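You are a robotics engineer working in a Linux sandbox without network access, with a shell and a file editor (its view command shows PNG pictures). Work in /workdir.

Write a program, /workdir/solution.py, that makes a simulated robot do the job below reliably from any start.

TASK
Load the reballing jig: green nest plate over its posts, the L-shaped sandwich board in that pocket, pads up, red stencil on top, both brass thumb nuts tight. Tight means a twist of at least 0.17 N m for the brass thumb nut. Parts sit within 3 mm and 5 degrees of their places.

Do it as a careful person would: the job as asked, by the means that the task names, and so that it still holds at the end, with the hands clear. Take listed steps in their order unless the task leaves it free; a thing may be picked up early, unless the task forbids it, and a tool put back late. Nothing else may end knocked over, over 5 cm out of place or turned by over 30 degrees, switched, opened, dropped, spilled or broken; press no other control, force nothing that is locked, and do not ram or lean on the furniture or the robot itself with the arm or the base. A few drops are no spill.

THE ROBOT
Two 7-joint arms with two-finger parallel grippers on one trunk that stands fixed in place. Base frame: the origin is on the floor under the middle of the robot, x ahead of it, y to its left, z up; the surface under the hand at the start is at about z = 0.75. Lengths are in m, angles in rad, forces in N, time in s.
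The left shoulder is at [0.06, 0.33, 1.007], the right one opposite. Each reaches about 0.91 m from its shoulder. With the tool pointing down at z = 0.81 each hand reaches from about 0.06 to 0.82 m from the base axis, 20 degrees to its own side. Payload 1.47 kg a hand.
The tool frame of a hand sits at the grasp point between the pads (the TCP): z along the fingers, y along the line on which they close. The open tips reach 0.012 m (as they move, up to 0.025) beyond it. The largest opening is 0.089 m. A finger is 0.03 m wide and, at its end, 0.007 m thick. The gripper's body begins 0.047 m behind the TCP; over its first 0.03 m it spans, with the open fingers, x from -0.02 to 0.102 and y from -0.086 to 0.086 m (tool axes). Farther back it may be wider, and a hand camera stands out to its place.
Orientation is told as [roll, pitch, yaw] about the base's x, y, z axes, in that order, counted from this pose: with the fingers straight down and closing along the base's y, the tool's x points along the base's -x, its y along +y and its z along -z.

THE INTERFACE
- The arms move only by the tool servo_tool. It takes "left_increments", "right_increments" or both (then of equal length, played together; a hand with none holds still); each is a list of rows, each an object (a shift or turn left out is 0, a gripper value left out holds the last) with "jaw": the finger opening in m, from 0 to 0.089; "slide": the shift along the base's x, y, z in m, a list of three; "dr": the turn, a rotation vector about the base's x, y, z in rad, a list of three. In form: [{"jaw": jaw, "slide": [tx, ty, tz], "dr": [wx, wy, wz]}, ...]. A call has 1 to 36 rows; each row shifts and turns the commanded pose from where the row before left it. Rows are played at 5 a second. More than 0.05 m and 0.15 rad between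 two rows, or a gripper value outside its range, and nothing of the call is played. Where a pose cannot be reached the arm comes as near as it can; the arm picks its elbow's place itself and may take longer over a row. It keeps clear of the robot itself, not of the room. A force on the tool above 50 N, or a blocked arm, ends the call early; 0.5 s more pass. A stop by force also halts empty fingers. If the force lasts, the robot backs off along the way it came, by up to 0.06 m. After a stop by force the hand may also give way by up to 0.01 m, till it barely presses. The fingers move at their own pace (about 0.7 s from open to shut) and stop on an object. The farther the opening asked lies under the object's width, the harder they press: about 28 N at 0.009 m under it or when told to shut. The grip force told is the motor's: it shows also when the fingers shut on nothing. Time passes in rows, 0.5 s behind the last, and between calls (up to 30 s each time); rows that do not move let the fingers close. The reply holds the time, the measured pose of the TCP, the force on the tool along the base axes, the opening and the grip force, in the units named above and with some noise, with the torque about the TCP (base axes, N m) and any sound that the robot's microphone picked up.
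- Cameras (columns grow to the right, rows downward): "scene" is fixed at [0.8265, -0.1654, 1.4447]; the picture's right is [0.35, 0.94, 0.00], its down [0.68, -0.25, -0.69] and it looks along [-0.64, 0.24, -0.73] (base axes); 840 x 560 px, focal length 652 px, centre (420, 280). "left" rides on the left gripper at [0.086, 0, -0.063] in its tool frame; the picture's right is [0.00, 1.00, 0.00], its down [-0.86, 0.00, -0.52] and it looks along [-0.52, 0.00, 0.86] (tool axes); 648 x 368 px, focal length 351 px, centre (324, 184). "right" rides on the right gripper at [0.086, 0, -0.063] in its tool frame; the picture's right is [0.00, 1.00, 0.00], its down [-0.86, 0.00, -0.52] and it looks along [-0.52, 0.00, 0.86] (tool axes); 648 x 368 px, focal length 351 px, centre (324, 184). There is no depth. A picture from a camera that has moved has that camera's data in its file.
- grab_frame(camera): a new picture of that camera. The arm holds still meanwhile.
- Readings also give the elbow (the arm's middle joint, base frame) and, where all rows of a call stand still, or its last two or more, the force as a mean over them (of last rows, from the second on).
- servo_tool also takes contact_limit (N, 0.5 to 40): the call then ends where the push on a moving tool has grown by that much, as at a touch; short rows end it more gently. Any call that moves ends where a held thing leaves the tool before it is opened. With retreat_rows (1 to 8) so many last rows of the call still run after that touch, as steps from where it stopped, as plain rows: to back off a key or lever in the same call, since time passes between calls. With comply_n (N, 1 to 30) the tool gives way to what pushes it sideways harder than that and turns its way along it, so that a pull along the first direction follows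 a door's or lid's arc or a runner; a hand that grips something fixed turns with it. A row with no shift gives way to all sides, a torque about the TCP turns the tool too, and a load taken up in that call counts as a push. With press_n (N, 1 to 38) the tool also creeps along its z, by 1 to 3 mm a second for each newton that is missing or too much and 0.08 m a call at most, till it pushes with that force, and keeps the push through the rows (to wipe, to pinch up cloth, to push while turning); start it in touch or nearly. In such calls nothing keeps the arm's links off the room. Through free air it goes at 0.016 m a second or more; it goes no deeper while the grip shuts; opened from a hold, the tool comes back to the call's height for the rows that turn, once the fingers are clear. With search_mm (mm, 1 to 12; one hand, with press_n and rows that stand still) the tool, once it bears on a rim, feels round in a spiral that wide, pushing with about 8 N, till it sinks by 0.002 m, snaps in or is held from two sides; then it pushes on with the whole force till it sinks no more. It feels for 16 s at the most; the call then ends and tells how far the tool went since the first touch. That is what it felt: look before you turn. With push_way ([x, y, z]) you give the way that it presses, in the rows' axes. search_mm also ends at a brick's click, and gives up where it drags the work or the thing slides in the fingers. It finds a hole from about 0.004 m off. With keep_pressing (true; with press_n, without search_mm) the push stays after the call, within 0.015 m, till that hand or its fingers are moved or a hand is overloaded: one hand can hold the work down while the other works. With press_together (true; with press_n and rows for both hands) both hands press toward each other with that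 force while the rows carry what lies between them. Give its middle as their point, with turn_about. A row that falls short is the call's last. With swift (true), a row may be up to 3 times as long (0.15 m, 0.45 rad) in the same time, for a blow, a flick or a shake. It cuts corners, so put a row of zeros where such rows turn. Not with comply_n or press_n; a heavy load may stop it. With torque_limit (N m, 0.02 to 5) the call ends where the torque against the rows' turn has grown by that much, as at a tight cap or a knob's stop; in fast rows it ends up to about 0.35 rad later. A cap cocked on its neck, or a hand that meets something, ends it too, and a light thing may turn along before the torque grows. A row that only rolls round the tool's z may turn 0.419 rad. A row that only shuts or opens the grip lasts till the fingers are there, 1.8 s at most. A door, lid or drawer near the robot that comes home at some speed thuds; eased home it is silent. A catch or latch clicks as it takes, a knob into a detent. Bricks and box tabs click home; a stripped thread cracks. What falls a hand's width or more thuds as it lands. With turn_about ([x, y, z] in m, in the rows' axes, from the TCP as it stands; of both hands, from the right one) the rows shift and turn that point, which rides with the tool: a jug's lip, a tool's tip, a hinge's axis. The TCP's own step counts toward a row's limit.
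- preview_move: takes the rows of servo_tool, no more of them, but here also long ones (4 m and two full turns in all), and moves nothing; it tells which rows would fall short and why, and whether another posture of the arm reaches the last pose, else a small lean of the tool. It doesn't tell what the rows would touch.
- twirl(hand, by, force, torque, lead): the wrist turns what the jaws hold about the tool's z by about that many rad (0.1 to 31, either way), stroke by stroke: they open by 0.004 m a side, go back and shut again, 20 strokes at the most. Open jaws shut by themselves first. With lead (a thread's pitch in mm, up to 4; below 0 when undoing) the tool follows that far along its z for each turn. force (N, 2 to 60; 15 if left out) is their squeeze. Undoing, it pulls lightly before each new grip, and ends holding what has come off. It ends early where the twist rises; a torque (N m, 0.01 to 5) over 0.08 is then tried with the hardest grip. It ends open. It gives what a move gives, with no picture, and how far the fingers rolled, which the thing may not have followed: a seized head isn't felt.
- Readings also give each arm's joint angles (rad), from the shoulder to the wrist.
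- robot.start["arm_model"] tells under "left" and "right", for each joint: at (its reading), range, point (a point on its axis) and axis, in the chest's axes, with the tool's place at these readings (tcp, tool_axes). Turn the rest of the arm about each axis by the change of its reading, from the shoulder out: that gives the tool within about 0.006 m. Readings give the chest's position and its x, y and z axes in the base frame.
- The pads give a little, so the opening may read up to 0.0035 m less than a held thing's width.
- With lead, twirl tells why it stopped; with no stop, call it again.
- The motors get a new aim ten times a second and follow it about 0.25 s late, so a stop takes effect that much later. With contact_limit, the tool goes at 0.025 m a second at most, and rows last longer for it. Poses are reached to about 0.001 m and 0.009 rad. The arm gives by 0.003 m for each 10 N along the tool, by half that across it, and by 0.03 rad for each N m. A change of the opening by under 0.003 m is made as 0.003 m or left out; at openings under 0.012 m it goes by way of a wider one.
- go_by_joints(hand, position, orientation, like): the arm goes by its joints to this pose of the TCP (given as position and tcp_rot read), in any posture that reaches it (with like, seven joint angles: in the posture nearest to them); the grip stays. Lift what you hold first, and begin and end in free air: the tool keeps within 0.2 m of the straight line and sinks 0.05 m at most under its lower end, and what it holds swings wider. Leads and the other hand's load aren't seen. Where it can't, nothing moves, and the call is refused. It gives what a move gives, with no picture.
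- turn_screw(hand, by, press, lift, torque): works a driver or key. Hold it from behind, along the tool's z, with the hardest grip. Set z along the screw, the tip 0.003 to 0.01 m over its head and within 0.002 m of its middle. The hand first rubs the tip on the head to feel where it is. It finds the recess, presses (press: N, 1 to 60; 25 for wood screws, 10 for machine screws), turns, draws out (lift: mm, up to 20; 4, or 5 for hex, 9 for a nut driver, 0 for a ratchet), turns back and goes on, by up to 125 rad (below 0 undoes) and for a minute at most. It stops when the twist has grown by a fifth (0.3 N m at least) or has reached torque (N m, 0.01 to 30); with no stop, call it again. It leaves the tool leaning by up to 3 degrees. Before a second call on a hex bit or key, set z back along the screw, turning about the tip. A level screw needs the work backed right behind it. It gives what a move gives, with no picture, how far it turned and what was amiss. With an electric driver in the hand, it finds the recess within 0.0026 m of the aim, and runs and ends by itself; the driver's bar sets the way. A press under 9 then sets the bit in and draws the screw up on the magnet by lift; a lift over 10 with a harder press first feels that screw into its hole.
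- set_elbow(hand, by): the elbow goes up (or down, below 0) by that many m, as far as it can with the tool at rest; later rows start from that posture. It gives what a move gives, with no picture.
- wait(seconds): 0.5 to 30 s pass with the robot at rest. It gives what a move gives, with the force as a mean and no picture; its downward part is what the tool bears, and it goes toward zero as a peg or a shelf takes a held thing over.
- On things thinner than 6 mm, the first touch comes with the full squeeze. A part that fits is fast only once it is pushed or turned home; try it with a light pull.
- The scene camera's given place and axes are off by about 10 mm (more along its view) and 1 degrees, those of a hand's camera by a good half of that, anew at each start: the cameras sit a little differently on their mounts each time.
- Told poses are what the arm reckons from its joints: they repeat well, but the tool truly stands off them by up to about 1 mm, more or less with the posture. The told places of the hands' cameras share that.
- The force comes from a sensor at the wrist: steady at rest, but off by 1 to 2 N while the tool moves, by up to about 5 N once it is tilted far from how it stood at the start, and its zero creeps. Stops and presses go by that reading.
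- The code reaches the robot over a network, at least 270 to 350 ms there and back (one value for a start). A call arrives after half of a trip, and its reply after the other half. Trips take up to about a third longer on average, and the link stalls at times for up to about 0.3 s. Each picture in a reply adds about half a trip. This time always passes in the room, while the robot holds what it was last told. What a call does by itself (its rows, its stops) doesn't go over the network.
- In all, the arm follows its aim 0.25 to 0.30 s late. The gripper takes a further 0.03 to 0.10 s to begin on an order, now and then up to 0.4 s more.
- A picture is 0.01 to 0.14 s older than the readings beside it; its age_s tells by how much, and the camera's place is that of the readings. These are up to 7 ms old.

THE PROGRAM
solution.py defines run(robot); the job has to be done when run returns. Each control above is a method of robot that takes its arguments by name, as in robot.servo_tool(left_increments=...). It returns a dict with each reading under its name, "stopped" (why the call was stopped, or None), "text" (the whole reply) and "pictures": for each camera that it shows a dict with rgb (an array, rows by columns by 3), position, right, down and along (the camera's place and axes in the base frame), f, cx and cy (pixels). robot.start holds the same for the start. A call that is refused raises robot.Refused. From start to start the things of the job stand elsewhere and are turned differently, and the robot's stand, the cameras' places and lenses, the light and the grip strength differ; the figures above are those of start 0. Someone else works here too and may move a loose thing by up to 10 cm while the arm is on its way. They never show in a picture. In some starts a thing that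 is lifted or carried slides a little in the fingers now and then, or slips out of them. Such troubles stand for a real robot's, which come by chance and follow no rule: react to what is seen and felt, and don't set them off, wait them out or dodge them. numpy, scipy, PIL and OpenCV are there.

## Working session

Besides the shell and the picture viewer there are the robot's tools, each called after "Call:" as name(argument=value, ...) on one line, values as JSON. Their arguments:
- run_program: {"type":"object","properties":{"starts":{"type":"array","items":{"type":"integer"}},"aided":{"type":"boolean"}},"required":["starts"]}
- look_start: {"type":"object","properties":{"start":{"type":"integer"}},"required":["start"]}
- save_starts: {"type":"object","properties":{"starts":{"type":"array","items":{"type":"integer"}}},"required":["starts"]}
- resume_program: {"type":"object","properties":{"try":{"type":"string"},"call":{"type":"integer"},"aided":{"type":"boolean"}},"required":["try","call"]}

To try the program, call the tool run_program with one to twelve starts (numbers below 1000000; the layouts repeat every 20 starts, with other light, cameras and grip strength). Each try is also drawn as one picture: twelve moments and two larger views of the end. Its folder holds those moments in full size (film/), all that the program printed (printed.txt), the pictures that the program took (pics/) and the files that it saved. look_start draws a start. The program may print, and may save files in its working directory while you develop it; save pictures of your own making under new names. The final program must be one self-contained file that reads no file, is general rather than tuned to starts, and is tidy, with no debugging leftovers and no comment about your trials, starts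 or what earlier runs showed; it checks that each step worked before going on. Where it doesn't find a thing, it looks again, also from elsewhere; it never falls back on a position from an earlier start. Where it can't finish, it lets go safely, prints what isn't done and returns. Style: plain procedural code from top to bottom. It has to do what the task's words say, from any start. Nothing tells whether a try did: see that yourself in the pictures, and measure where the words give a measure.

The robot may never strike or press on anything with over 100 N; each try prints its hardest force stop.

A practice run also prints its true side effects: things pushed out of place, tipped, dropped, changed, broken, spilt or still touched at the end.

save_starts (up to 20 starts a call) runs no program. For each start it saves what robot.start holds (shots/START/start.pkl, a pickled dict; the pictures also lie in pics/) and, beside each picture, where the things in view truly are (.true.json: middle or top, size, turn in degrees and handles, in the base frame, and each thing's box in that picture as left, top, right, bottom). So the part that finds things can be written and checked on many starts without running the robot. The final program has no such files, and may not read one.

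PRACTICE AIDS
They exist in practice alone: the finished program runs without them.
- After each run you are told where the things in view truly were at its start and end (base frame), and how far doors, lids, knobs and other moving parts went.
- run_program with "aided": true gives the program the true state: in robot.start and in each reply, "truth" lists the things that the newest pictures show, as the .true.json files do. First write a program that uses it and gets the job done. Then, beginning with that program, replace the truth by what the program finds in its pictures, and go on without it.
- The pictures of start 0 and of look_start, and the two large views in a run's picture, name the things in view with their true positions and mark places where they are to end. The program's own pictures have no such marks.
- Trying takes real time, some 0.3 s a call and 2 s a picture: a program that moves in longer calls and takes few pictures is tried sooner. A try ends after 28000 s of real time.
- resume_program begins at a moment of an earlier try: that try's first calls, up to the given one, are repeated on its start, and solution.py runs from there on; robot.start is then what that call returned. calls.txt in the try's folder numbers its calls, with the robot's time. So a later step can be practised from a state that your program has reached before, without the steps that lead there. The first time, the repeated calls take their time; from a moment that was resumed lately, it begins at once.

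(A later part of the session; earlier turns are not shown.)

```bash
cd /workdir; cat src/e_find.py src/f_handle.py; cat dev.py dbg.py lib.py m.py x1.py
```

```text
# ---------------------------------------------------------------- finding things

def sightings(view, name):
    """Where a view shows a loose thing of this name's kind, the likeliest first."""
    kind, things = kind_of(name), state["things"]
    eye = camera_pose(view)[:3, 3]
    mounted = [(pose, low - 0.012, high + 0.012) for pose, low, high in
               (box_of(other, seat_of(other)) for other in state["loaded"] if kind_of(other) == kind != "jig")]
    kit = [pose for other, pose in things.items() if other != name]
    found = []
    for share, pose in detect(view, kind):
        remote = max(0, min((gap(pose, other) for other in kit), default=0) - 0.2)
        refuted = any(gap(pose, place) < 0.03 for other, place in state["refuted"] if other == kind)
        if share - 2 * remote > 0.45 and not refuted and not covered(eye, pose[None, :3, 3], mounted)[0]:
            found.append((share - 2 * remote, pose))
    return [pose for _, pose in sorted(found, key=lambda item: -item[0])]


def record(name, pose):
    """Keep a new pose. The jig's outline doesn't tell its ends apart, so they stay as they were."""
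    before = state["things"].get(name)
    if name == "jig" and before is not None and abs(wrap(yaw_of(pose) - yaw_of(before))) > math.pi / 2:
        pose = pose @ level(0, 0, 0, math.pi)
    state["things"][name] = pose


def take_stock(view, names):
    """Record the named loose things that a view shows. Gives the names that it doesn't."""
    missing = []
    for name in names:
        others = [pose for other, pose in state["things"].items()
                  if other != name and kind_of(other) == kind_of(name) and other not in state["loaded"]]
        poses = sightings(view, name)
        for other in others:
            if len(poses) > 1 or any(gap(pose, other) < 0.03 for pose in poses):
                poses.remove(min(poses, key=lambda pose: gap(pose, other)))
        if poses:
            record(name, poses[0])
        else:
            missing.append(name)
    return missing


def survey(names):
    """Find the named things from afar: by the scene camera, then by the hands' cameras from several places."""
    for hand in HANDS:
        park(hand)
    missing = take_stock(look("scene"), names)
    for x, y in ((0.42, 0.1), (0.42, -0.1), (0.58, 0.15), (0.58, -0.15), (0.35, 0.28), (0.35, -0.28)):
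        for roll in (-1.6, 1.6):
            if not missing:
                return
            hand, target = HANDS[y < 0], frame((x, y, TABLE))
            travel(hand, viewpoint(hand, target, 1.0, bearing(hand, target) + math.pi + roll), WIDE_OPEN)
            missing = take_stock(look(hand), missing)
    if missing:
        raise RuntimeError("I can't find the " + " or the ".join(missing))


def prepare(hand):
    """Calibrate a hand's camera before its first use."""
    for _ in range(4):
        if hand in state["calibrated"]:
            return
        if calibrate(hand):
            state["calibrated"].add(hand)
        else:
            survey([name for name in ("nest", "stencil") if name not in state["loaded"]])
    raise RuntimeError(f"I can't calibrate the {hand} camera")


def measure(view, name):
    """Update a loose thing from a hand's view. Gives how far it lies from where it was known, or None."""
    before = state["things"][name]
    guesses = [before] + sorted(sightings(view, name), key=lambda pose: gap(pose, before))[:1]
    pose, share = max((fit(view, kind_of(name), guess, reaches=(6, 3, 2.5)) for guess in guesses), key=lambda item: item[1])
    DEBUG("measure", name, view, pose, share)
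    if share < 0.6:
        return None
    record(name, pose)
    corner = np.array(SIZE[kind_of(name)]) / 2 * (kind_of(name) != "nut")
    return max(gap(pose, before), math.dist(apply(state["things"][name], corner), apply(before, corner)))


def locate(hand, name, yaw):
    """Look at a loose thing from above, and look for it anew till it is where it is expected."""
    prepare(hand)
    for _ in range(6):
        travel(hand, viewpoint(hand, state["things"][name], CRUISE_HEIGHT, yaw), WIDE_OPEN)
        view = look(hand)
        moved = measure(view, name)
        if moved is None:
            survey([name])
        elif moved < 0.04:
            return view
    raise RuntimeError(f"I can't make out the {name}")


def inspect_jig():
    """Measure the bare jig and tell its thick post from its thin one."""
    hand, vote = nearer_hand(state["things"]["jig"]), 0.0
    for turn in (0.3, 0.9, -0.5, -1.2):
        locate(hand, "jig", bearing(hand, state["things"]["jig"]) + math.pi + turn)
        jig = state["things"]["jig"]
        travel(hand, viewpoint(hand, jig, CARRY_HEIGHT, yaw_of(hand_pose(hand))))
        view = look(hand)
        if measure(view, "jig") is not None:
            vote += thick_post_ahead(view, state["things"]["jig"])
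        if abs(vote) > 0.7:
            break
    print(f"vote {vote:.2f}")
    if vote < 0:
        state["things"]["jig"] = state["things"]["jig"] @ level(0, 0, 0, math.pi)


# ---------------------------------------------------------------- handling

# Where a thing is gripped along its x, how wide it is there, and how far over its underside the tips stay.
GRIP = {"jig": (0.0, 0.074, 0.005), "nest": (0.0, 0.055, 0.001), "stencil": (0.0, 0.0556, 0.001),
        "board": (0.009, 0.030, 0.0008), "nut": (0.0, 0.024, 0.004)}
JAW_PLAY = 0.012
SQUEEZE = 0.010


def grips(name):
    """The poses in which a hand can hold a thing, in the thing's frame."""
    x, width, tips = GRIP[kind_of(name)]
    count = 24 if kind_of(name) == "nut" else 2
    return [level(x, 0, tips + tip_depth(width), 2 * math.pi * k / count) for k in range(count)]


def finger_room(name, pose):
    """The least level distance from the open fingers of a hand in this pose to any other thing of the kit."""
    inner = (GRIP[kind_of(name)][1] + JAW_PLAY) / 2
    points = apply(pose, [(x, side * y, 0) for x in np.linspace(-0.015, 0.015, 5)
                          for y in (inner, inner + 0.01) for side in (1, -1)])
    room = 1.0
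    for other, place in state["things"].items():
        if other != name and (other == "jig" or other not in state["loaded"]):
            local = abs(apply(np.linalg.inv(place), points)[:, :2])
            if kind_of(other) == "nut":
                room = min(room, np.linalg.norm(local, axis=1).min() - SIZE["nut"][0] / 2)
            else:
                outside = local - np.array(SIZE[kind_of(other)][:2]) / 2
                room = min(room, (np.linalg.norm(np.maximum(outside, 0), axis=1) + np.minimum(outside.max(axis=1), 0)).min())
    return room


def choose_grip(name, goal):
    """The hand and grip that best suit both ends of the way, with the camera over the low, known part of the bench."""
    pose = state["things"][name]
    middle = np.mean([place[:2, 3] for place in state["things"].values()], axis=0) - [0.05, 0]
    options = []
    for hand in HANDS:
        for grip in grips(name):
            start = pose @ grip
            end = shifted(start, goal[:3, 3] - pose[:3, 3]) if kind_of(name) == "nut" else goal @ grip
            strains = [strain(hand, at_height(place, CARRY_HEIGHT)) for place in (start, end)]
            if max(strains) > 1:
                continue
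            outreach = math.dist(apply(start, CAMERA_ON_HAND)[:2], middle) - math.dist(start[:2, 3], middle)
            crowding = max(0, 0.008 - finger_room(name, start))
            failures = sum(gap(start, place) < 0.02 and abs(wrap(yaw_of(start) - yaw_of(place))) < 0.5
                           for place in state["failed grips"])
            options.append((sum(value ** 3 for value in strains) + 12 * outreach + 400 * crowding + 3 * failures, hand, grip))
    return min(options, key=lambda option: option[0], default=(0, None, None))[1:]


def holds(hand, name):
    return abs(reading(hand, "grip_width") - GRIP[kind_of(name)][1] + 0.001) < 0.004


def pick(hand, name, grip):
    """Take a loose thing off the bench. Gives its pose in the hand, or None."""
    _, width, tips = GRIP[kind_of(name)]
    opening = width + JAW_PLAY
    touch = TABLE + tip_depth(opening)
    if not travel(hand, at_height(state["things"][name] @ grip, touch + 0.03), opening):
        return None
    view = look(hand)
    moved = measure(view, name)
    if moved is None or moved > 0.01:
        return None
    if name == "board":
        state["pads"] = pad_pattern(view, state["things"][name])
    align(hand, at_height(state["things"][name] @ grip, touch + 0.02))
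    height = lower(hand, touch - 0.005, 3.0, 0.0015)
    DEBUG("touch", height - touch, reading(hand, "contact_force"))
    if height > touch + 0.003:
        print(f"Something is under the fingers beside the {name}.")
        state["failed grips"].append(hand_pose(hand))
        return None
    rise(hand, tips + tip_depth(width) - tip_depth(opening))
    DEBUG("risen", hand_pose(hand)[2, 3] - height, tips + tip_depth(width) - tip_depth(opening))
    set_opening(hand, width - SQUEEZE)
    DEBUG("gripped", reading(hand, "grip_width"), reading(hand, "grasp_force"), reading(hand, "contact_force"))
    if not holds(hand, name) or measure(look(hand), name) is None:
        set_opening(hand, opening)
        return None
    held = between(hand_pose(hand), state["things"][name])
    if kind_of(name) == "nut":
        held = frame(held[:3, 3])
    DEBUG("held", held[:3, 3])
    rise(hand, CARRY_HEIGHT - hand_pose(hand)[2, 3], 0.015)
    return held if holds(hand, name) else None


def pose_in_hand(view, hand, name, held):
    """Measure how a thing sits in the fingers; None if it isn't there."""
    if not holds(hand, name):
        return None
    kind = kind_of(name)
    pitch = 1e-6 if kind == "nut" else 0.1
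    pose, _ = fit(view, kind, hand_pose(hand) @ held, np.array([0.005, 1e-6, 0.002, 1e-6, pitch, 1e-6]), (20, 10, 5))
    pose, share = fit(view, kind, pose, np.array([0.005, 0.001, 0.002, 1e-6, pitch, 0.01]), (3, 2.5))
    if name == "board":
        pose, share = fit_pads(view, pose)
    DEBUG("in hand", name, view, pose, share, between(hand_pose(hand), pose))
    return between(hand_pose(hand), pose) if share > 0.5 else None


def measure_stack(view, covers=()):
    """Update the jig's pose from the top of its stack. Gives how far it lies from where it was known, or None."""
    name = top_of_stack()
    before = seat_of(name)
    pose, share = fit(view, name, before, reaches=(14, 7, 3, 2.5), covers=stack_covers() + list(covers))
    DEBUG("stack", name, view, pose, share, between(before, pose), stack_covers() + list(covers))
    if share < 0.55:
        return None
    state["things"]["jig"] = pose @ np.linalg.inv(frame(SEAT[name]))
    return math.dist(apply(pose, [0.05, 0, 0]), apply(before, [0.05, 0, 0]))


def seated_hand(name, held, yaw):
    """The hand's pose that puts a held thing in its seat. A nut is taken there with the hand at this yaw."""
    seat = seat_of(name)
    if kind_of(name) == "nut":
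        return level(*seat[:3, 3], yaw) @ frame(-held[:3, 3])
    return seat @ np.linalg.inv(held)


def bring_over(hand, name, held, height):
    """Carry a held thing to just over its seat, with its underside at this height on the jig. Gives its pose in the hand."""
    yaw = bearing(hand, seat_of(name)) + math.pi
    aside = -0.03 if kind_of(name) == "nut" else 0.018
    hover = at_height(seated_hand(name, held, yaw) @ frame((aside, 0, 0)), CARRY_HEIGHT)
    if not travel(hand, hover, height=CARRY_HEIGHT):
        return None
    for attempt in range(5):
        view = look(hand)
        held = pose_in_hand(view, hand, name, held)
        if held is None:
            return None
        pose, low, high = box_of(name, hand_pose(hand) @ held)
        if measure_stack(view, [(pose, low - 0.002, high + 0.002)]) is None and attempt == 0:
            raise RuntimeError("stack lost")
        goal = shifted(seated_hand(name, held, yaw), [0, 0, height - SEAT[name][2]])
        if gap(goal, hand_pose(hand)) < 0.0007:
            break
        if attempt == 0:
            move(hand, at_height(goal, CARRY_HEIGHT))
        align(hand, goal)
    return held


def is_seated(hand, name):
    """Look whether a plate or the board lies flat in its seat."""
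    move(hand, at_height(hand_pose(hand), CARRY_HEIGHT - 0.01), WIDE_OPEN)
    view = look(hand)
    pose, share = fit(view, name, seat_of(name), LYING if name == "board" else LOOSE, covers=stack_covers())
    if name == "board":
        pose, share = fit_pads(view, pose)
    off = between(seat_of(name), pose)
    DEBUG("seated", name, view, pose, share, off, stack_covers())
    return share > 0.55 and np.linalg.norm(off[:3, 3]) < 0.002 and np.linalg.norm(turn_of(off)) < 0.04


def load(name):
    """Put a plate or the board in its seat."""
    for _ in range(8):
        hand, grip = choose_grip(name, seat_of(name))
        if hand is None:
            raise RuntimeError(f"I can't reach the {name}")
        locate(hand, name, yaw_of(state["things"][name] @ grip))
        if abs(wrap(yaw_of(state["things"][name] @ grip) - yaw_of(hand_pose(hand)))) > 1.0:
            continue
        held = pick(hand, name, grip)
        if held is None:
            continue
        held = bring_over(hand, name, held, 0.029 if name == "board" else POST_TOP + 0.003)
        if held is None:
            raise RuntimeError("lost it")
        seat = seated_hand(name, held, 0)[2, 3]
        height = lower(hand, seat - 0.004, 10.0, 0.0015)
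        DEBUG("lowered", name, height - seat, reading(hand, "contact_force"), reading(hand, "moment"), state["reply"]["stopped"])
        if height - seat > 0.0025:
            raise RuntimeError("jam")
        set_opening(hand, GRIP[name][1] + 0.008)
        rise(hand, 0.02)
        if is_seated(hand, name):
            state["loaded"].append(name)
            print(f"The {name} is in its place.")
            return
        raise RuntimeError("not seated")
    raise RuntimeError(f"the {name} isn't in its place")


def fasten(name):
    """Screw a nut onto its post."""
    for _ in range(8):
        hand, grip = choose_grip(name, seat_of(name))
        if hand is None:
            raise RuntimeError(f"I can't reach the {name}")
        locate(hand, name, yaw_of(state["things"][name] @ grip))
        held = pick(hand, name, grip)
        if held is None:
            continue
        held = bring_over(hand, name, held, POST_TOP + 0.003)
        if held is None:
            raise RuntimeError("lost it")
        seat = seated_hand(name, held, 0)[2, 3]
        height = lower(hand, seat, 4.0, 0.001)
        DEBUG("lowered", name, height - seat, reading(hand, "contact_force"), reading(hand, "moment"), state["reply"]["stopped"])
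        for _ in range(5):
            reply = note(state["robot"].twirl(hand=hand, by=19, force=20, torque=0.22, lead=1.0))
            DEBUG("twirl", hand_pose(hand)[2, 3] - seat, reply["stopped"], reply["text"])
            look(hand)
            if reply["stopped"] or hand_pose(hand)[2, 3] - seat < 0.0003:
                break
        set_opening(hand, 0.04)
        rise(hand, 0.04)
        look(hand)
        state["loaded"].append(name)
        return


def run(robot):
    state.update({"robot": robot, "reply": robot.start, "things": {}, "loaded": ["jig"], "refuted": [], "failed grips": [],
                  "parked": set(), "calibrated": set(), "offset": {hand: np.zeros(3) for hand in HANDS},
                  "camera error": {camera: np.eye(4) for camera in HANDS + ("scene",)}})
    try:
        survey(["nest", "stencil", "jig", "board", "nut 1", "nut 2"])
        inspect_jig()
        for name in ("nest", "board", "stencil"):
            load(name)
        for name in ("nut 1", "nut 2"):
            fasten(name)
        for hand in HANDS:
            park(hand)
    except (RuntimeError, robot.Refused) as trouble:
        print("Stopped:", trouble)


import pickle as _pk
np.set_printoptions(precision=4, suppress=True, linewidth=200)
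_n = [0]
def _p(pose):
    return "%s %s" % (np.round(pose[:3, 3] * 1000, 1), np.round(np.degrees(turn_of(pose)), 2))
def DEBUG(tag, *a):
    t = "[%.0f]" % state["reply"]["time"]
    if len(a) > 3 and isinstance(a[1], dict):
        name, view, pose, share = a[:4]
        _n[0] += 1
        print(t, "#%d" % _n[0], tag, name, view["camera"], _p(pose), "share %.2f" % share, "| " + _p(a[4]) if len(a) > 4 else "")
        covers = a[5] if len(a) > 5 else ()
        cv2.imwrite("o%03d.jpg" % _n[0], overlay(view, kind_of(name), pose, covers))
    else:
        print(t, tag, *[np.round(x, 4) if isinstance(x, float) else x for x in a])
_look, _views = look, []
def look(camera):
    v = _look(camera)
    _views.append({k: (np.float16(x) if k == "rgb" else x) for k, x in v.items() if k != "layers"} | {"error": state["camera error"][camera].copy(), "time": state["reply"]["time"], "hand": hand_pose(camera) if camera in HANDS else None})
    return v
_run = run
def run(robot):
    try:
        _run(robot)
    finally:
        for h in HANDS:
            print("camera", h, _p(state["camera error"][h]), state["offset"][h])
        _pk.dump(_views, open("views.pkl", "wb"))
def overlay(v,kind,p,covers=(),z=2,reach=3,base=None):
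    im=cv2.resize(np.clip(v['rgb'] if base is None else base,0,255).astype(np.uint8)[:,:,::-1].copy(),None,fx=z,fy=z,interpolation=cv2.INTER_CUBIC)
    e=find_edges(v,kind,p,reach,covers)
    u=project(v,apply(between(camera_pose(v),p),e['points']))
    for a,m,s,f in zip(u,e['pixels'],e['seen'],e['found']):
        if f: cv2.circle(im,tuple(np.int32(((m+.5)*z-.5)*16)),20,(255,255,0),-1,cv2.LINE_AA,4)
        cv2.circle(im,tuple(np.int32(np.clip((a+.5)*z-.5,-1e4,1e4)*16)),14,(255,0,255) if s else (0,0,0),-1,cv2.LINE_AA,4)
    return im
import pickle,glob
for f in sorted(glob.glob('src/*.py')): exec(open(f).read())
exec(open('dbg.py').read())
np.set_printoptions(precision=4,suppress=True,linewidth=200)
state['camera error']={c:np.eye(4) for c in ['scene','left','right']}
def DEBUG(*a): pass
def P(pose): return "%s %s" % (np.round(pose[:3, 3] * 1000, 1), np.round(np.degrees(turn_of(pose)), 2))
def views(n):
    V=pickle.load(open(glob.glob('runs/%03d_*'%n)[0]+'/views.pkl','rb'))
    for v in V:
        v['rgb']=np.float32(v['rgb']); v['layers']={}
        state['camera error'][v['camera']]=v['error']
    return V
def crop(v,pose,half,z=5,img=None):
    u=project(v,apply(between(camera_pose(v),pose),[[0,0,0.003]]))[0]
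    M=np.array([[z,0,half*z-(u[0]+.5)*z+z/2],[0,z,half*z-(u[1]+.5)*z+z/2]])
    im=np.clip(v['rgb'] if img is None else np.repeat(img[...,None],3,2),0,255).astype(np.uint8)[:,:,::-1]
    return cv2.warpAffine(np.ascontiguousarray(im),M,(2*half*z,2*half*z),flags=cv2.INTER_CUBIC),M
def mark(im,M,v,kind,p,covers=()):
    e=find_edges(v,kind,p,3,covers)
    u=project(v,apply(between(camera_pose(v),p),e['points']))
    for a,m,s,f in zip(u,e['pixels'],e['seen'],e['found']):
        if f: cv2.circle(im,tuple(np.int32((M@[*m,1])*16)),28,(255,255,0),-1,cv2.LINE_AA,4)
        cv2.circle(im,tuple(np.int32((M@[*a,1])*16)),20,(255,0,255) if s else (0,0,0),-1,cv2.LINE_AA,4)
    return im
import sys,cv2,numpy as np,glob
d=glob.glob('runs/%03d_*'%int(sys.argv[1]))[0]
ims=[cv2.imread('%s/o%03d.jpg'%(d,int(n))) for n in sys.argv[2:]]
ims=[cv2.resize(i,(972,552),interpolation=cv2.INTER_AREA) for i in ims]
if len(ims)%2 and len(ims)>1: ims.append(ims[0]*0)
cv2.imwrite('v/a.png',np.vstack([np.hstack(ims[i:i+2]) for i in range(0,len(ims),2)]))

def setup(robot):
    state.update({"robot": robot, "reply": robot.start, "things": {}, "loaded": ["jig","nest","board","stencil","nut 1"], "refuted": [], "failed grips": [],
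                  "parked": {"left"}, "calibrated": set(HANDS), "offset": {"left": np.array([0,-0.0019,0.001]), "right": np.array([0.0011,-0.0005,0])},
                  "camera error": {"scene": np.eye(4), "left": frame(np.array([1.5,-1,-.3])/1e3, np.radians([-.18,-.13,.11])), "right": frame(np.array([-5.9,-2.8,-.4])/1e3, np.radians([-.25,.52,-.15]))}})
    state["things"]["jig"]=level(.4146,.0215,.75,np.radians(91.04))
def show(tag,h="right"):
    r=state["reply"]
    print(tag,_p(level(0,0,0,0)@hand_pose(h)),"F",reading(h,"contact_force"),r.get(h+"_mean force"),"M",reading(h,"moment"),"q7",reading(h,"joint angles")[6],reading(h,"grip_width"),(r["stopped"] or "")[:70])
def tw(h,**k):
    r=note(state["robot"].twirl(hand=h,**k)); show("twirl %s %s %s"%(k,r.get("fingers rolled"),r.get("strokes"))); 
    for l in r["text"].split("\n"):
        if "sound" in l or "heard" in l: print(l)
def run(robot):
    setup(robot); h="right"
    note(robot.wait(seconds=0.5)); show("start")
    rise(h,0.004); show("up")
    move(h,shifted(hand_pose(h),[0.001,0.0005,0])); 
    lower(h,0.818,4.0,0.001); show("touch")
    r=play(h,[{"slide":[0,0,0]}]*2,press_n=8,search_mm=4); show("search"); print([l for l in r["text"].split("\n") if not l.startswith(("left_","right_","chest"))])
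    look(h)
    tw(h,by=25,force=20,torque=0.22,lead=1.0); print(list(state["reply"].keys()))
    look(h)
    tw(h,by=20,force=20,torque=0.22,lead=1.0)
    look(h)
    for lim in (0.15,0.2,0.25,0.3):
        set_opening(h,0.014); note(robot.wait(seconds=0.5)); show("gripped")
        play(h,[{"dr":[0,0,-0.01]}]*30+[{"slide":[0,0,0]}]*2,torque_limit=lim); show("limit %s"%lim)
        note(robot.wait(seconds=0.5)); show("  wait")
        set_opening(h,0.034)
    look(h)
```

```bash
cd /workdir; ls runs; cat runs/011_start0/printed.txt | cut -c1-900; tail -30 runs/011_start0/calls.txt | cut -c1-400; ls runs/011_start0 runs/011_start0/pics | head -60
```

```text
002_start1
003_start0
004_start0
005_start5
006_start2
007_start0
008_start0
009_start0
010_start0
011_start0
start [416.  -16.9 824.8] [  -0.     -0.   -138.88] F [0.0, 0.1, -0.2] [0.16, 0.09, -0.18] M [-0.06, 0.05, 0.0] q7 -0.309 0.0235 
up [415.7 -16.6 828.8] [  -0.     -0.   -138.88] F [0.4, 0.5, -0.6] None M [-0.05, 0.07, 0.0] q7 -0.302 0.0235 
touch [416.2 -15.6 825.6] [  -0.     -0.   -138.88] F [0.4, 0.4, 0.2] None M [-0.05, 0.05, 0.0] q7 -0.309 0.0235 stopped in row 5 (right hand): the force on the tool changed by as muc
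search [415.1 -19.5 820. ] [   0.41    0.39 -138.77] F [-1.0, -1.9, 1.5] [-0.32, -0.18, 6.97] M [-0.07, 0.08, -0.01] q7 -0.337 0.0235 stopped in row 2 (right hand): it sank and bears again, or is held fro
['time: 498.5', "right joints allow a turn about the tool's z of: [3.84, -2.967]", 'the right tool went since the first touch: [-0.0016, -0.0045, -0.0053]', 'stopped in row 2 (right hand): it sank and bears again, or is held from two sides; the commanded pose is now the measured one']
twirl {'by': 25, 'force': 20, 'torque': 0.22, 'lead': 1.0} 19.199 7 [414.2 -20.  817.2] [ 0.15 -0.79 20.8 ] F [0.4, 0.5, 0.0] [0.44, 0.31, -0.06] M [-0.06, 0.06, 0.0] q7 2.74 0.0357 
['stopped', 'text', 'time', 'left_position', 'left_tcp_rot', 'left_contact_force', 'left_mean force', 'left_moment', 'left_grip_width', 'left_grasp_force', 'left_joint angles', 'left_elbow', 'right_position', 'right_tcp_rot', 'right_contact_force', 'right_mean force', 'right_moment', 'right_grip_width', 'right_grasp_force', 'right_joint angles', 'right_elbow', 'chest position', 'chest axes', 'fingers rolled', 'strokes', 'truth', 'pictures']
twirl {'by': 20, 'force': 20, 'torque': 0.22, 'lead': 1.0} 15.708 6 [412.9 -20.3 816.3] [-0.4  -0.72 20.68] F [0.2, 0.2, 0.1] [0.25, 0.27, 0.08] M [-0.02, 0.03, 0.0] q7 2.751 0.0357 
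gripped [413.1 -20.  816.2] [-0.4  -0.72 20.68] F [0.3, 0.2, 0.2] [0.23, 0.26, 0.2] M [-0.03, 0.04, -0.01] q7 2.751 0.0235 
limit 0.15 [413.2 -19.9 816.2] [-0.5  -0.65  3.49] F [0.3, 0.2, 0.3] [0.31, 0.25, 0.2] M [-0.04, 0.05, 0.0] q7 3.044 0.0235 
  wait [413.2 -19.9 816.2] [-0.5  -0.65  3.49] F [0.2, 0.3, 0.0] [0.31, 0.32, 0.19] M [-0.04, 0.01, 0.0] q7 3.044 0.0235 
gripped [413.2 -19.9 816.2] [-0.49 -0.7   3.49] F [0.2, 0.4, 0.1] [0.15, 0.36, 0.18] M [-0.05, 0.03, -0.02] q7 3.044 0.0235 
limit 0.2 [408.9 -21.  816.1] [-0.24 -0.22 -3.21] F [9.3, 5.0, 6.9] [9.3, 5.11, 6.99] M [0.1, -0.16, 0.0] q7 3.061 0.0235 
  wait [408.9 -21.  816.1] [-0.24 -0.22 -3.21] F [9.0, 5.0, 7.0] [9.15, 5.02, 6.96] M [0.1, -0.18, 0.0] q7 3.061 0.0235 
gripped [408.9 -21.  816.1] [-0.24 -0.22 -3.21] F [0.5, 0.6, 0.2] [0.41, 0.64, 0.28] M [-0.05, 0.05, -0.02] q7 3.063 0.0235 
limit 0.25 [399.1 -23.4 811.1] [ 0.15  1.2  -3.61] F [10.0, 7.1, 11.1] [9.79, 7.46, 11.74] M [0.02, -0.25, -0.1] q7 3.061 0.0235 
  wait [399.1 -23.5 811.1] [ 0.15  1.2  -3.61] F [9.7, 7.0, 11.2] [9.79, 7.13, 11.19] M [0.04, -0.28, -0.1] q7 3.061 0.0235 
gripped [399.2 -23.4 811.6] [ 0.15  1.2  -3.73] F [0.5, 0.3, 1.9] [0.33, 0.39, 1.86] M [-0.06, 0.04, -0.02] q7 3.063 0.0235 
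limit 0.3 [399.2 -23.4 811.6] [ 0.15  1.2  -3.73] F [0.3, 0.2, 1.9] None M [-0.04, 0.03, -0.02] q7 3.063 0.0235 
  wait [399.2 -23.4 811.6] [ 0.15  1.2  -3.73] F [0.4, 0.5, 1.8] [0.35, 0.4, 1.87] M [-0.08, 0.02, -0.01] q7 3.063 0.0235 
196 621.3 s grab_frame
197 622.7 s servo_tool
198 623.8 s servo_tool
199 625.1 s wait
200 632.4 s servo_tool
201 633.7 s wait
202 635.0 s servo_tool
203 636.0 s servo_tool
204 637.5 s servo_tool
205 638.6 s servo_tool
206 639.9 s wait
207 647.2 s servo_tool
208 648.5 s wait
209 650.2 s servo_tool
210 651.2 s servo_tool
211 652.5 s servo_tool
212 653.6 s servo_tool
213 654.9 s wait
214 662.1 s servo_tool
215 663.5 s wait
216 665.1 s servo_tool
217 666.2 s servo_tool
218 667.5 s servo_tool
219 668.6 s servo_tool
220 669.9 s wait
221 670.9 s servo_tool
222 672.3 s wait
223 673.5 s servo_tool
224 674.6 s servo_tool
225 674.9 s grab_frame
runs/011_start0:
calls.txt
film
film.png
pics
printed.txt
solution.py

runs/011_start0/pics:
229_right.json
229_right.png
232_right.json
232_right.png
235_right.json
235_right.png
265_right.json
265_right.png
```

```bash
cd /workdir; cat runs/009_start0/printed.txt | cut -c1-1500; cat t9.py t4.py; python t4.py
```

```text
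The left camera fits its views to 0.60 px.
[46] #1 measure jig left [415.4  19.2 750. ] [-0.   -0.   89.96] share 0.98 
[48] #2 measure jig left [415.4  19.1 750. ] [-0.   -0.   89.84] share 0.96 
vote 0.89
[53] #3 measure nest left [325.9  88.1 750. ] [-0.    0.   84.53] share 0.85 
[56] #4 measure nest left [326.  88. 750.] [ 0.   -0.   84.48] share 0.96 
[66] touch 0.0012 [0.2, 0.3, 0.5]
[68] risen 0.0031 0.0035
[70] gripped 0.0547 26.1 [0.1, 0.2, 0.0]
[70] #5 measure nest left [325.8  88.  750. ] [ 0.   -0.   84.54] share 0.91 
[70] held [ 0.0004  0.0001 -0.0239]
[74] #6 in hand nest left [415.7  37.1 816.1] [ 0.41 -0.23 90.06] share 0.92 | [  0.2   0.1 -23.4] [-0.   -0.29  0.05]
[74] #7 stack jig left [415.2  18.7 750. ] [-0.   -0.   89.84] share 0.96 | [-0.4  0.2 -0. ] [ 0. -0.  0.]
[79] #8 in hand nest left [415.2  18.1 800.9] [ 0.13  0.32 90.11] share 0.93 | [  0.2   0.2 -23.5] [-0.   -0.17  0.04]
[79] #9 stack jig left [415.2  18.9 750. ] [-0.   -0.   90.06] share 1.00 | [ 0.2  0.  -0. ] [ 0.   -0.    0.22]
[85] lowered nest 0.0005 [0.3, 0.2, 0.8] [0.04, 0.07, 0.01] stopped in row 26 (left hand): the force on the tool changed by as much as was asked; the commanded pose now lies on the row's line, as far along as the tool got
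[90] #10 seated nest left [415.7  19.  768. ] [-0.14 -0.36 89.98] share 1.00 | [ 0.1 -0.5  0. ] [-0.32 -0.14 -0.08]
The nest is in its place.
The right camera fits its views to 0.45 px.
[132] #11 measure board right [ 457.2 -173.5  750. ] [ -0.     0.   135.02] share 0.71 
[136] #12 measure board right [ 457.3 -174.1  750. ] [ -0.     0.   135.05] share 1.00 
[146] touch 0.0001 [-0.2, -0.2, 0.5]
[147] risen 0.001 0.0017
[150] gripped 0.0299 25.6 [-0.1, 0.1, 0.0]
[150] #13 measure board right [ 457.4 -174.1  750. ] [ -0.     0.   134.95] share 1.00 
[150] held [ 0.0092  0.0001 -0.0258]
[155] #14 in hand board right [415.7   0.5 814.7] [ 0.02  0.49 90.24] share 0.87 | [  9.1   0.  -25.7] [   0.83   -0.51 -179.74]
[155] #15 stack nest right [415.9  20.3 768. ] [-0.   -0.   90.14] share 0.97 | [ 1.4 -0.7  0. ] [-0.   -0.    0.08]
[162] #16 in hand board right [416.5  20.6 779. ] [ 0.2  -0.08 90.24] share 0.87 | [  9.    0.1 -25.8] [   0.79   -0.39 -179.74]
[162] #17 stack nest right [415.7  20.  768. ] [-0.   -0.   90.21] share 0.79 | [-0.2  0.2  0. ] [-0.   -0.    0.07]
[164] #18 in hand board right [415.2  19.8 778.9] [ 0.19 -0.08 90.21] share 0.87 | [  9.1   0.1 -25.8] [   0.81   -0.38 -179.78]
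[164] #19 stack nest right [415.4  19.9 768. ] [-0.  -0.  90.1] share 0.78 | [-0.1  0.2  0. ] [-0.   -0.   -0.11]
[167] lowered board 0.0015 [0.0, -0.3, -0.4] [0.05, -0.01, 0.0] stopped in row 7 (right hand): the force on the tool changed by as much as was asked; the commanded pose now lies on the row's line, as far along as the tool got
[173] #20 seated board right [415.8  19.4 773.9] [-0.1  -0.09 90.22] share 0.97 | [-0.5 -0.3 -0.1] [-0.12  0.01  0.12]
The board is in its place.
[185] #21 measure stencil left [296.7 -84.3 750. ] [0.   0.   2.46] share 0.79 
[189] #22 measure stencil left [296.7 -84.5 750. ] [-0.    0.    2.48] share 0.69 
[196] touch 0.0015 [0.3, 0.0, 0.7]
[197] risen 0.0029 0.0035
[199] gripped 0.0558 24.6 [0.4, 0.1, 0.0]
[199] #23 measure stencil left [297.  -84.9 750. ] [-0.    0.    2.67] share 0.69 
[199] held [ 0.0005  0.     -0.0236]
[205] #24 in hand stencil left [415.7   3.1 816.5] [-0.54  0.45 90.12] share 0.83 | [  0.2   0.  -22.9] [ -1.17   0.36 179.91]
[205] #25 stack nest left [415.8  19.3 768. ] [-0.   -0.   89.73] share 1.00 | [-0.6 -0.4  0. ] [ 0.   -0.   -0.37]
[210] #26 in hand stencil left [415.9  19.3 800.1] [ 0.34 -0.34 89.72] share 0.83 | [  0.2  -0.  -22.8] [ -1.22   0.36 179.9 ]
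[210] #27 stack nest left [415.9  19.4 768. ] [-0.   -0.   89.83] share 0.93 | [ 0.1 -0.1  0. ] [ 0.  -0.   0.1]
[215] lowered stencil 0.0012 [0.2, 0.0, -0.3] [-0.04, 0.02, 0.02] stopped in row 18 (left hand): the force on the tool changed by as much as was asked; the commanded pose now lies on the row's line, as far along as the tool got
[220] #28 seated stencil left [415.7  19.5 779.7] [-0.06  0.24 89.92] share 0.80 | [0.1 0.2 1.1] [0.11 0.19 0.09]
The stencil is in its place.
[230] #29 measure nut 1 left [425.3 124.  750. ] [ 0.  -0.  37.5] share 0.89 
[240] #30 measure nut 1 left [425.2 124.  750. ] [  0.    -0.   127.32] share 0.98 
[254] touch 0.0014 [0.5, 0.0, 0.4]
[256] risen 0.004 0.0046
[258] gripped 0.0241 23.1 [0.2, 0.0, 0.1]
[258] #31 measure nut 1 left [425.1 124.2 750. ] [  0.     0.   127.32] share 0.79 
[258] held [ 0.0004  0.     -0.0299]
[265] #32 in hand nut 1 left [439.5  40.1 809.7] [ -0.36   0.12 142.78] share 0.87 | [  1.2  -0.1 -30.4] [0. 0. 0.]
[265] #33 stack stencil left [415.5  18.3 778.6] [-0.   -0.   89.87] share 0.98 | [-1.2  0.4  0. ] [0.   0.   0.04]
[272] #34 in hand nut 1 left [415.2  56.3 800.2] [ -0.    -0.   142.61] share 0.85 | [  1.    0.1 -30.5] [-0.  0.  0.]
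[272] #35 stack stencil left [415.6  18.  778.6] [-0.   -0.   89.94] share 0.70 | [-0.3 -0.1  0. ] [0.   0.   0.07]
[275] #36 in hand nut 1 left [415.6  57.4 799.8] [ -0.     0.   142.61] share 0.86 | [  1.3   0.1 -30.6] [0. 0. 0.]
[275] #37 stack stencil left [415.9  18.1 778.6] [-0.   -0.   89.92] share 0.73 | [ 0.1 -0.3  0. ] [ 0.    0.   -0.03]
[278] lowered nut 1 0.0091 [0.1, 0.2, -0.4] [-0.01, 0.06, 0.01] stopped in row 8 (left hand): the force on the tool changed by as much as was asked; the commanded pose now lies on the row's line, as far along as the tool got
[339] twirl 0.007 None time: 339.1
left_position: [0.414, 0.0593, 0.8229]
left_tcp_rot: [0.014, 0.005, -0.806]
left_contact_force: [0.5, 0.1, 0.0]
left_mean force: [0.27, 0.02, 0.0]
left_moment: [-0.02, 0.11, 0.02]
left_grip_width: 0.0357
left_grasp_force: 0.1
left_joint angles: [-0.368, 0.298, 1.035, 2.3, -0.41, 0.733, -2.99]
left_elbow: [0.1801, 0.3281, 1.2792]
right_position: [0.3299, -0.42, 1.0802]
right_tcp_rot: [0.002, 0.005, 2.822]
right_contact_force: [0.6, 0.0, -0.4]
right_mean force: [0.57, -0.01, -0.44]
right_moment: [0.01, 0.08, 0.01]
right_grip_width: 0.0887
right_grasp_force: 0.0
right_joint angles: [-0.3, -0.663, -0.012, 2.295, -0.01, 1.506, 0.01]
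right_elbow: [-0.0729, -0.2888, 1.2701]
chest position: [-0.0001, -0.0, 1.0071]
chest axes: [[1.0, 0.0, 0.0], [0.0, 1.0, 0.0], [0.0, 0.0, 1.0]]
fingers rolled: 19.007
strokes: 7
[409] twirl 0.0044 None time: 409.0
left_position: [0.4136, 0.0596, 0.8202]
left_tcp_rot: [0.019, -0.002, -0.97]
left_contact_force: [0.6, 0.1, -0.2]
left_mean force: [0.32, 0.11, -0.03]
left_moment: [-0.04, 0.1, 0.01]
left_grip_width: 0.0357
left_grasp_force: 0.0
left_joint angles: [-0.485, 0.375, 1.154, 2.304, -0.543, 0.749, -3.056]
left_elbow: [0.195, 0.347, 1.2721]
right_position: [0.3299, -0.42, 1.0802]
right_tcp_rot: [0.002, 0.005, 2.822]
right_contact_force: [0.3, 0.1, -0.1]
right_mean force: [0.47, 0.07, -0.24]
right_moment: [0.0, 0.05, 0.0]
right_grip_width: 0.0887
right_grasp_force: 0.1
right_joint angles: [-0.3, -0.663, -0.012, 2.295, -0.01, 1.506, 0.01]
right_elbow: [-0.0729, -0.2888, 1.2701]
chest position: [-0.0001, -0.0, 1.0071]
chest axes: [[1.0, 0.0, 0.0], [0.0, 1.0, 0.0], [0.0, 0.0, 1.0]]
fingers rolled: 19.007
strokes: 7
[441] twirl 0.0028 the twist at the wrist rose to the torque asked for time: 441.3
left_position: [0.4132, 0.0602, 0.819]
left_tcp_rot: [-0.016, 0.002, 1.958]
left_contact_force: [0.4, 0.0, 0.2]
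left_mean force: [0.57, 0.02, 0.05]
left_moment: [-0.02, 0.08, 0.01]
left_grip_width: 0.0357
left_grasp_force: 0.0
left_joint angles: [0.028, 0.187, 0.628, 2.33, -0.199, 0.66, -0.38]
left_elbow: [0.1549, 0.297, 1.287]
right_position: [0.3299, -0.42, 1.0803]
right_tcp_rot: [0.002, 0.005, 2.822]
right_contact_force: [0.8, 0.3, -0.3]
right_mean force: [0.59, 0.32, -0.27]
right_moment: [-0.03, 0.11, -0.01]
right_grip_width: 0.0887
right_grasp_force: 0.1
right_joint angles: [-0.3, -0.663, -0.012, 2.295, -0.01, 1.506, 0.01]
right_elbow: [-0.0728, -0.2899, 1.27]
chest position: [-0.0001, -0.0, 1.0071]
chest axes: [[1.0, 0.0, 0.0], [0.0, 1.0, 0.0], [0.0, 0.0, 1.0]]
fingers rolled: 3.176
strokes: 4
stopped: the twist at the wrist rose to the torque asked for
[456] #38 measure nut 2 right [256.8  41.7 750. ] [  0.     0.   147.85] share 1.00 
[460] #39 measure nut 2 right [256.9  41.7 750. ] [ -0.     0.   132.85] share 0.95 
[467] touch -0.0001 [0.6, 0.6, 0.1]
[468] risen 0.0043 0.0046
[470] gripped 0.0235 24.0 [0.4, 0.3, -0.3]
[470] #40 measure nut 2 right [256.2  41.7 750. ] [ -0.     0.   132.85] share 0.80 
[470] held [ 0.001   0.0004 -0.0283]
[477] #41 in hand nut 2 right [438.6  -0.7 811.7] [   0.    -0.  -139.4] share 0.81 | [  1.4   0.3 -28.5] [ 0. -0.  0.]
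[477] #42 stack stencil right [414.3  21.4 778.6] [-0.   -0.   91.06] share 0.85 | [3.3 1.6 0. ] [ 0.   -0.    1.15]
[480] #43 in hand nut 2 right [414.7 -17.4 799.7] [   0.     -0.   -138.88] share 0.88 | [  1.5   0.2 -28.6] [ 0.  0. -0.]
[480] #44 stack stencil right [414.6  21.5 778.6] [ 0.   -0.   91.04] share 0.66 | [ 0.1 -0.3  0. ] [ 0.   -0.   -0.02]
[483] lowered nut 2 0.0094 [0.4, 0.0, -0.4] [-0.03, 0.06, 0.01] stopped in row 7 (right hand): the force on the tool changed by as much as was asked; the commanded pose now lies on the row's line, as far along as the tool got
[503] twirl 0.0115 the grip shut on nothing time: 503.4
left_position: [0.3301, 0.4203, 1.0798]
left_tcp_rot: [0.0, -0.003, -2.824]
left_contact_force: [0.3, 0.0, 0.0]
left_mean force: [0.39, 0.06, 0.0]
left_moment: [-0.02, 0.07, 0.01]
left_grip_width: 0.0394
left_grasp_force: 0.0
left_joint angles: [-0.312, -0.656, -0.005, 2.29, -0.005, 1.511, 0.002]
left_elbow: [-0.071, 0.288, 1.2709]
right_position: [0.4147, -0.0155, 0.8265]
right_tcp_rot: [-0.003, -0.002, -2.771]
right_contact_force: [0.5, 0.3, -0.3]
right_mean force: [0.39, 0.34, -0.18]
right_moment: [-0.04, 0.07, 0.0]
right_grip_width: 0.0
right_grasp_force: 23.1
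right_joint angles: [-1.368, -0.466, 2.047, 2.178, 0.579, 0.827, -0.059]
right_elbow: [0.075, -0.1711, 1.258]
chest position: [-0.0001, -0.0, 1.0071]
chest axes: [[1.0, 0.0, 0.0], [0.0, 1.0, 0.0], [0.0, 0.0, 1.0]]
fingers rolled: 3.491
strokes: 2
stopped: the grip shut on nothing
camera left [ 1.5 -1.  -0.3] [-0.18 -0.13  0.11] [ 0.     -0.0019  0.001 ]
camera right [-5.9 -2.8 -0.4] [-0.25  0.52 -0.15] [ 0.0011 -0.0005 -0.    ]
exec(open('lib.py').read())
from scipy.optimize import least_squares
R={n:views(n) for n in (7,8,9)}
def use(v): state['camera error'][v['camera']]=[u for u in R[v['run']] if u['camera']==v['camera']][-1]['error']
for n in R:
    for v in R[n]: v['run']=n
sets={'nest':[(n,list(range(1,7))+([9,10,11,12] if n==7 else [9,10,11]),level(.3257,.0882,.75,np.radians(85))) for n in (7,8,9)],
 'stencil':[(7,list(range(16,22)),level(.2965,-.083,.75,np.radians(3))),(8,list(range(15,21)),level(.2965,-.083,.75,np.radians(3))),(9,list(range(15,21)),level(.2965,-.083,.75,np.radians(3)))]}
for kind,S in sets.items():
    O=OUTLINE[kind]*[1e3,1e3,1,1,1e3,1e3]
    x,y=abs(O[:,0]),abs(O[:,1])
    grp=np.where(np.hypot(x-39,y)<6,0,np.where(x>49,1,np.where((y>27)&(x>29),2,np.where(y>27,3,4))))
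    rows=[]
    for n,idx,p in S:
        for i in idx:
            v=R[n][i];use(v)
            q,s=fit(v,kind,p)
            e=find_edges(v,kind,q,2.5)
            wall=e['points'][:,2]<OUTLINE[kind][:,4]-1e-6
            print(kind,n,i,'h%.3f'%v['hand'][2,3],P(q)[:22],round(s,2),' '.join('%d%s:%5.2f'%(g,'TW'[w],np.median(e['offset'][m])) if (m:=e['found']&(grp==g)&(wall==w)).sum()>3 else '   --   ' for g in range(5) for w in (0,1) if (g,w)!=(0,1)))
import json,numpy as np
for s in range(20):
    T={}
    for c in ['scene','left','right']:
        for t in json.load(open(f'shots/{s}/pics/000_{c}.true.json'))['things']: T[(t['name'],tuple(t.get('centre',[0])))]=t
    out=''
    for n in ['jig','nest','sandwich','stencil','nut','glass']:
        for t in T.values():
            if n in t['name']: out+=' %s(%.3f,%.3f,%d)'%(n[:2],*t['centre'][:2],t.get('yaw',0) or 0)
    print(s,out)
    if s in(0,5):
        for t in T.values(): print('   ',t)
0  ji(0.415,0.020,-90) ne(0.326,0.090,-95) sa(0.456,-0.174,-45) st(0.296,-0.083,-177) nu(0.257,0.042,-71) nu(0.425,0.125,32) gl(0.512,0.305,90)
    {'name': 'green nest plate', 'centre': [0.326, 0.09, 0.755], 'size': [0.1, 0.056, 0.011], 'yaw': -95.0, 'tilt': 0, 'foot_top_z': [0.75, 0.761], 'box': [488, 0, 607, 59]}
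    {'name': 'sandwich board', 'centre': [0.456, -0.174, 0.752], 'size': [0.046, 0.03, 0.005], 'yaw': -45.0, 'tilt': 0, 'foot_top_z': [0.75, 0.755], 'box': [275, 118, 318, 152]}
    {'name': 'red stencil', 'centre': [0.296, -0.083, 0.754], 'size': [0.1, 0.056, 0.008], 'yaw': -177.0, 'tilt': 0, 'foot_top_z': [0.75, 0.758], 'box': [354, 0, 410, 46]}
    {'name': 'brass thumb nut', 'centre': [0.257, 0.042, 0.757], 'size': [0.024, 0.024, 0.014], 'yaw': -71.0, 'tilt': 0, 'foot_top_z': [0.75, 0.764]}
    {'name': 'brass thumb nut', 'centre': [0.425, 0.125, 0.757], 'size': [0.024, 0.024, 0.014], 'yaw': 32.0, 'tilt': 0, 'foot_top_z': [0.75, 0.764], 'box': [536, 106, 561, 128]}
    {'name': 'drinking glass', 'centre': [0.512, 0.305, 0.793], 'size': [0.064, 0.062, 0.085], 'yaw': 90.0, 'tilt': 0, 'foot_top_z': [0.75, 0.835], 'box': [635, 168, 648, 201]}
    {'name': 'reballing jig', 'centre': [0.415, 0.02, 0.774], 'size': [0.106, 0.074, 0.047], 'yaw': -90.0, 'tilt': 0, 'foot_top_z': [0.75, 0.797], 'box': [412, 75, 519, 141]}
    {'name': 'battery charger plug', 'centre': [0.58, 0.39, 0.806], 'size': [0.036, 0.04, 0.043], 'yaw': 0.0, 'tilt': 90, 'foot_top_z': [0.786, 0.826]}
    {'name': 'polishing cloth', 'centre': [0.564, 0.056, 0.75], 'corners': [[0.482, 0.096, 0.751], [0.528, -0.024, 0.75], [0.649, 0.016, 0.751], [0.603, 0.136, 0.75]], 'top_z': 0.751, 'own_corners': [[0.649, 0.016, 0.751], [0.603, 0.136, 0.75], [0.482, 0.096, 0.751], [0.528, -0.024, 0.75]], 'lies_open': 1.0, 'box': [410, 157, 512, 254]}
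    {'name': 'board brush', 'centre': [0.54, -0.178, 0.753], 'size': [0.132, 0.014, 0.007], 'yaw': 121.0, 'tilt': 0, 'foot_top_z': [0.75, 0.757], 'box': [254, 170, 340, 218]}
    {'name': 'battery charger cord', 'centre': [0.655, 0.293, 0.759], 'corners': [[0.579, 0.371, 0.756], [0.767, 0.207, 0.757], [0.767, 0.207, 0.757], [0.582, 0.382, 0.755]], 'top_z': 0.776, 'box': [544, 232, 648, 302]}
    {'name': 'spare battery', 'centre': [0.695, 0.225, 0.752], 'size': [0.062, 0.079, 0.005], 'yaw': 86.0, 'tilt': 0, 'foot_top_z': [0.75, 0.755], 'box': [530, 256, 580, 296]}
    {'name': 'spare battery', 'centre': [0.7, 0.145, 0.752], 'size': [0.062, 0.079, 0.005], 'yaw': 93.0, 'tilt': 0, 'foot_top_z': [0.75, 0.755], 'box': [476, 259, 526, 297]}
    {'name': 'press weight', 'centre': [0.615, -0.24, 0.776], 'size': [0.08, 0.048, 0.052], 'yaw': 66.0, 'tilt': 0, 'foot_top_z': [0.75, 0.802], 'box': [221, 216, 286, 267]}
    {'name': 'steel parts dish', 'centre': [0.615, -0.065, 0.758], 'size': [0.08, 0.078, 0.015], 'yaw': 90.0, 'tilt': 0, 'foot_top_z': [0.75, 0.765], 'box': [347, 219, 403, 263]}
1  ji(0.465,0.020,-90) ne(0.377,0.170,15) sa(0.482,0.176,120) st(0.471,-0.241,-10) nu(0.406,-0.098,-179) nu(0.322,0.010,-49) gl(0.562,0.305,90)
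2  ji(0.465,0.020,-90) ne(0.476,0.181,-111) sa(0.370,0.189,103) st(0.502,-0.194,90) nu(0.339,-0.103,-175) nu(0.440,-0.092,5) gl(0.562,0.305,90)
3  ji(0.415,0.020,-90) ne(0.430,0.154,65) sa(0.250,-0.017,-69) st(0.274,-0.132,-104) nu(0.435,-0.194,-160) nu(0.315,0.141,-83) gl(0.512,0.305,90)
4  ji(0.465,-0.080,-90) ne(0.457,0.094,30) sa(0.506,-0.346,-140) st(0.414,-0.196,-11) nu(0.358,-0.078,27) nu(0.408,-0.366,-59) gl(0.562,0.205,90)
5  ji(0.715,0.020,-90) ne(0.618,0.205,124) sa(0.587,-0.018,-135) st(0.667,-0.130,-5) nu(0.641,-0.224,81) nu(0.580,0.110,-68)
    {'name': 'green nest plate', 'centre': [0.618, 0.205, 0.755], 'size': [0.1, 0.056, 0.011], 'yaw': 124.0, 'tilt': 0, 'foot_top_z': [0.75, 0.761], 'box': [613, 232, 648, 278]}
    {'name': 'sandwich board', 'centre': [0.587, -0.018, 0.752], 'size': [0.046, 0.03, 0.005], 'yaw': -135.0, 'tilt': 0, 'foot_top_z': [0.75, 0.755], 'box': [477, 203, 511, 241]}
    {'name': 'red stencil', 'centre': [0.667, -0.13, 0.754], 'size': [0.1, 0.056, 0.008], 'yaw': -5.0, 'tilt': 0, 'foot_top_z': [0.75, 0.758], 'box': [363, 237, 420, 299]}
    {'name': 'brass thumb nut', 'centre': [0.641, -0.224, 0.757], 'size': [0.024, 0.024, 0.014], 'yaw': 81.0, 'tilt': 0, 'foot_top_z': [0.75, 0.764], 'box': [309, 248, 329, 267]}
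    {'name': 'brass thumb nut', 'centre': [0.58, 0.11, 0.757], 'size': [0.024, 0.024, 0.014], 'yaw': -68.0, 'tilt': 0, 'foot_top_z': [0.75, 0.764], 'box': [589, 211, 616, 232]}
    {'name': 'reballing jig', 'centre': [0.715, 0.02, 0.774], 'size': [0.106, 0.074, 0.047], 'yaw': -90.0, 'tilt': 0, 'foot_top_z': [0.75, 0.797], 'box': [451, 277, 545, 321]}
6  ji(0.415,0.070,-90) ne(0.443,0.245,89) sa(0.286,0.195,62) st(0.334,-0.064,137) nu(0.366,0.217,-18) nu(0.326,0.086,-120) gl(0.512,0.355,90)
7  ji(0.515,0.020,-90) ne(0.408,0.198,-148) sa(0.355,0.042,143) st(0.449,-0.235,92) nu(0.514,-0.194,-122) nu(0.401,-0.098,-64) gl(0.612,0.305,90)
8  ji(0.465,-0.080,-90) ne(0.503,0.067,-102) sa(0.363,-0.042,28) st(0.411,-0.281,62) nu(0.329,-0.154,112) nu(0.429,0.099,-158) gl(0.562,0.205,90)
9  ji(0.415,0.020,-90) ne(0.348,0.180,83) sa(0.263,0.089,-102) st(0.396,-0.213,-31) nu(0.320,0.038,-180) nu(0.270,-0.086,35) gl(0.512,0.305,90)
10  ji(0.465,0.070,-90) ne(0.436,0.230,107) sa(0.321,-0.143,32) st(0.365,0.026,-91) nu(0.294,0.226,-35) nu(0.512,0.243,151) gl(0.562,0.355,90)
11  ji(0.515,0.120,-90) ne(0.462,0.298,86) sa(0.364,0.102,-41) st(0.402,-0.121,-120) nu(0.433,0.105,-131) nu(0.472,0.000,-43) gl(0.612,0.405,90)
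12  ji(0.515,-0.030,-90) ne(0.493,0.147,-162) sa(0.366,0.001,12) st(0.450,-0.314,-1) nu(0.514,-0.223,-26) nu(0.432,-0.001,-33) gl(0.612,0.255,90)
13  ji(0.465,0.070,-90) ne(0.397,0.240,162) sa(0.390,0.131,-76) st(0.419,-0.151,6) nu(0.291,-0.071,155) nu(0.317,-0.002,36) gl(0.562,0.355,90)
14  ji(0.415,0.020,-90) ne(0.398,0.174,-113) sa(0.286,-0.022,-44) st(0.438,-0.213,-89) nu(0.363,-0.078,-148) nu(0.306,0.162,108) gl(0.512,0.305,90)
15  ji(0.415,-0.030,-90) ne(0.329,0.099,126) sa(0.452,0.086,-160) st(0.296,-0.233,-160) nu(0.267,-0.064,-111) nu(0.391,-0.164,62) gl(0.512,0.255,90)
16  ji(0.465,-0.030,-90) ne(0.394,0.141,-161) sa(0.370,-0.008,66) st(0.461,-0.214,-132) nu(0.360,-0.074,-160) nu(0.346,-0.129,116) gl(0.562,0.255,90)
17  ji(0.415,0.070,-90) ne(0.437,0.254,-82) sa(0.271,0.210,-165) st(0.320,-0.162,17) nu(0.312,0.040,-157) nu(0.446,-0.081,77) gl(0.512,0.355,90)
18  ji(0.465,0.070,-90) ne(0.351,0.171,-100) sa(0.470,-0.194,-67) st(0.451,-0.107,10) nu(0.428,0.211,47) nu(0.488,0.164,-126) gl(0.562,0.355,90)
19  ji(0.715,0.020,-90) ne(0.691,0.187,-103) sa(0.609,0.197,149) st(0.653,-0.225,174) nu(0.612,0.065,-150) nu(0.578,-0.059,77)
```

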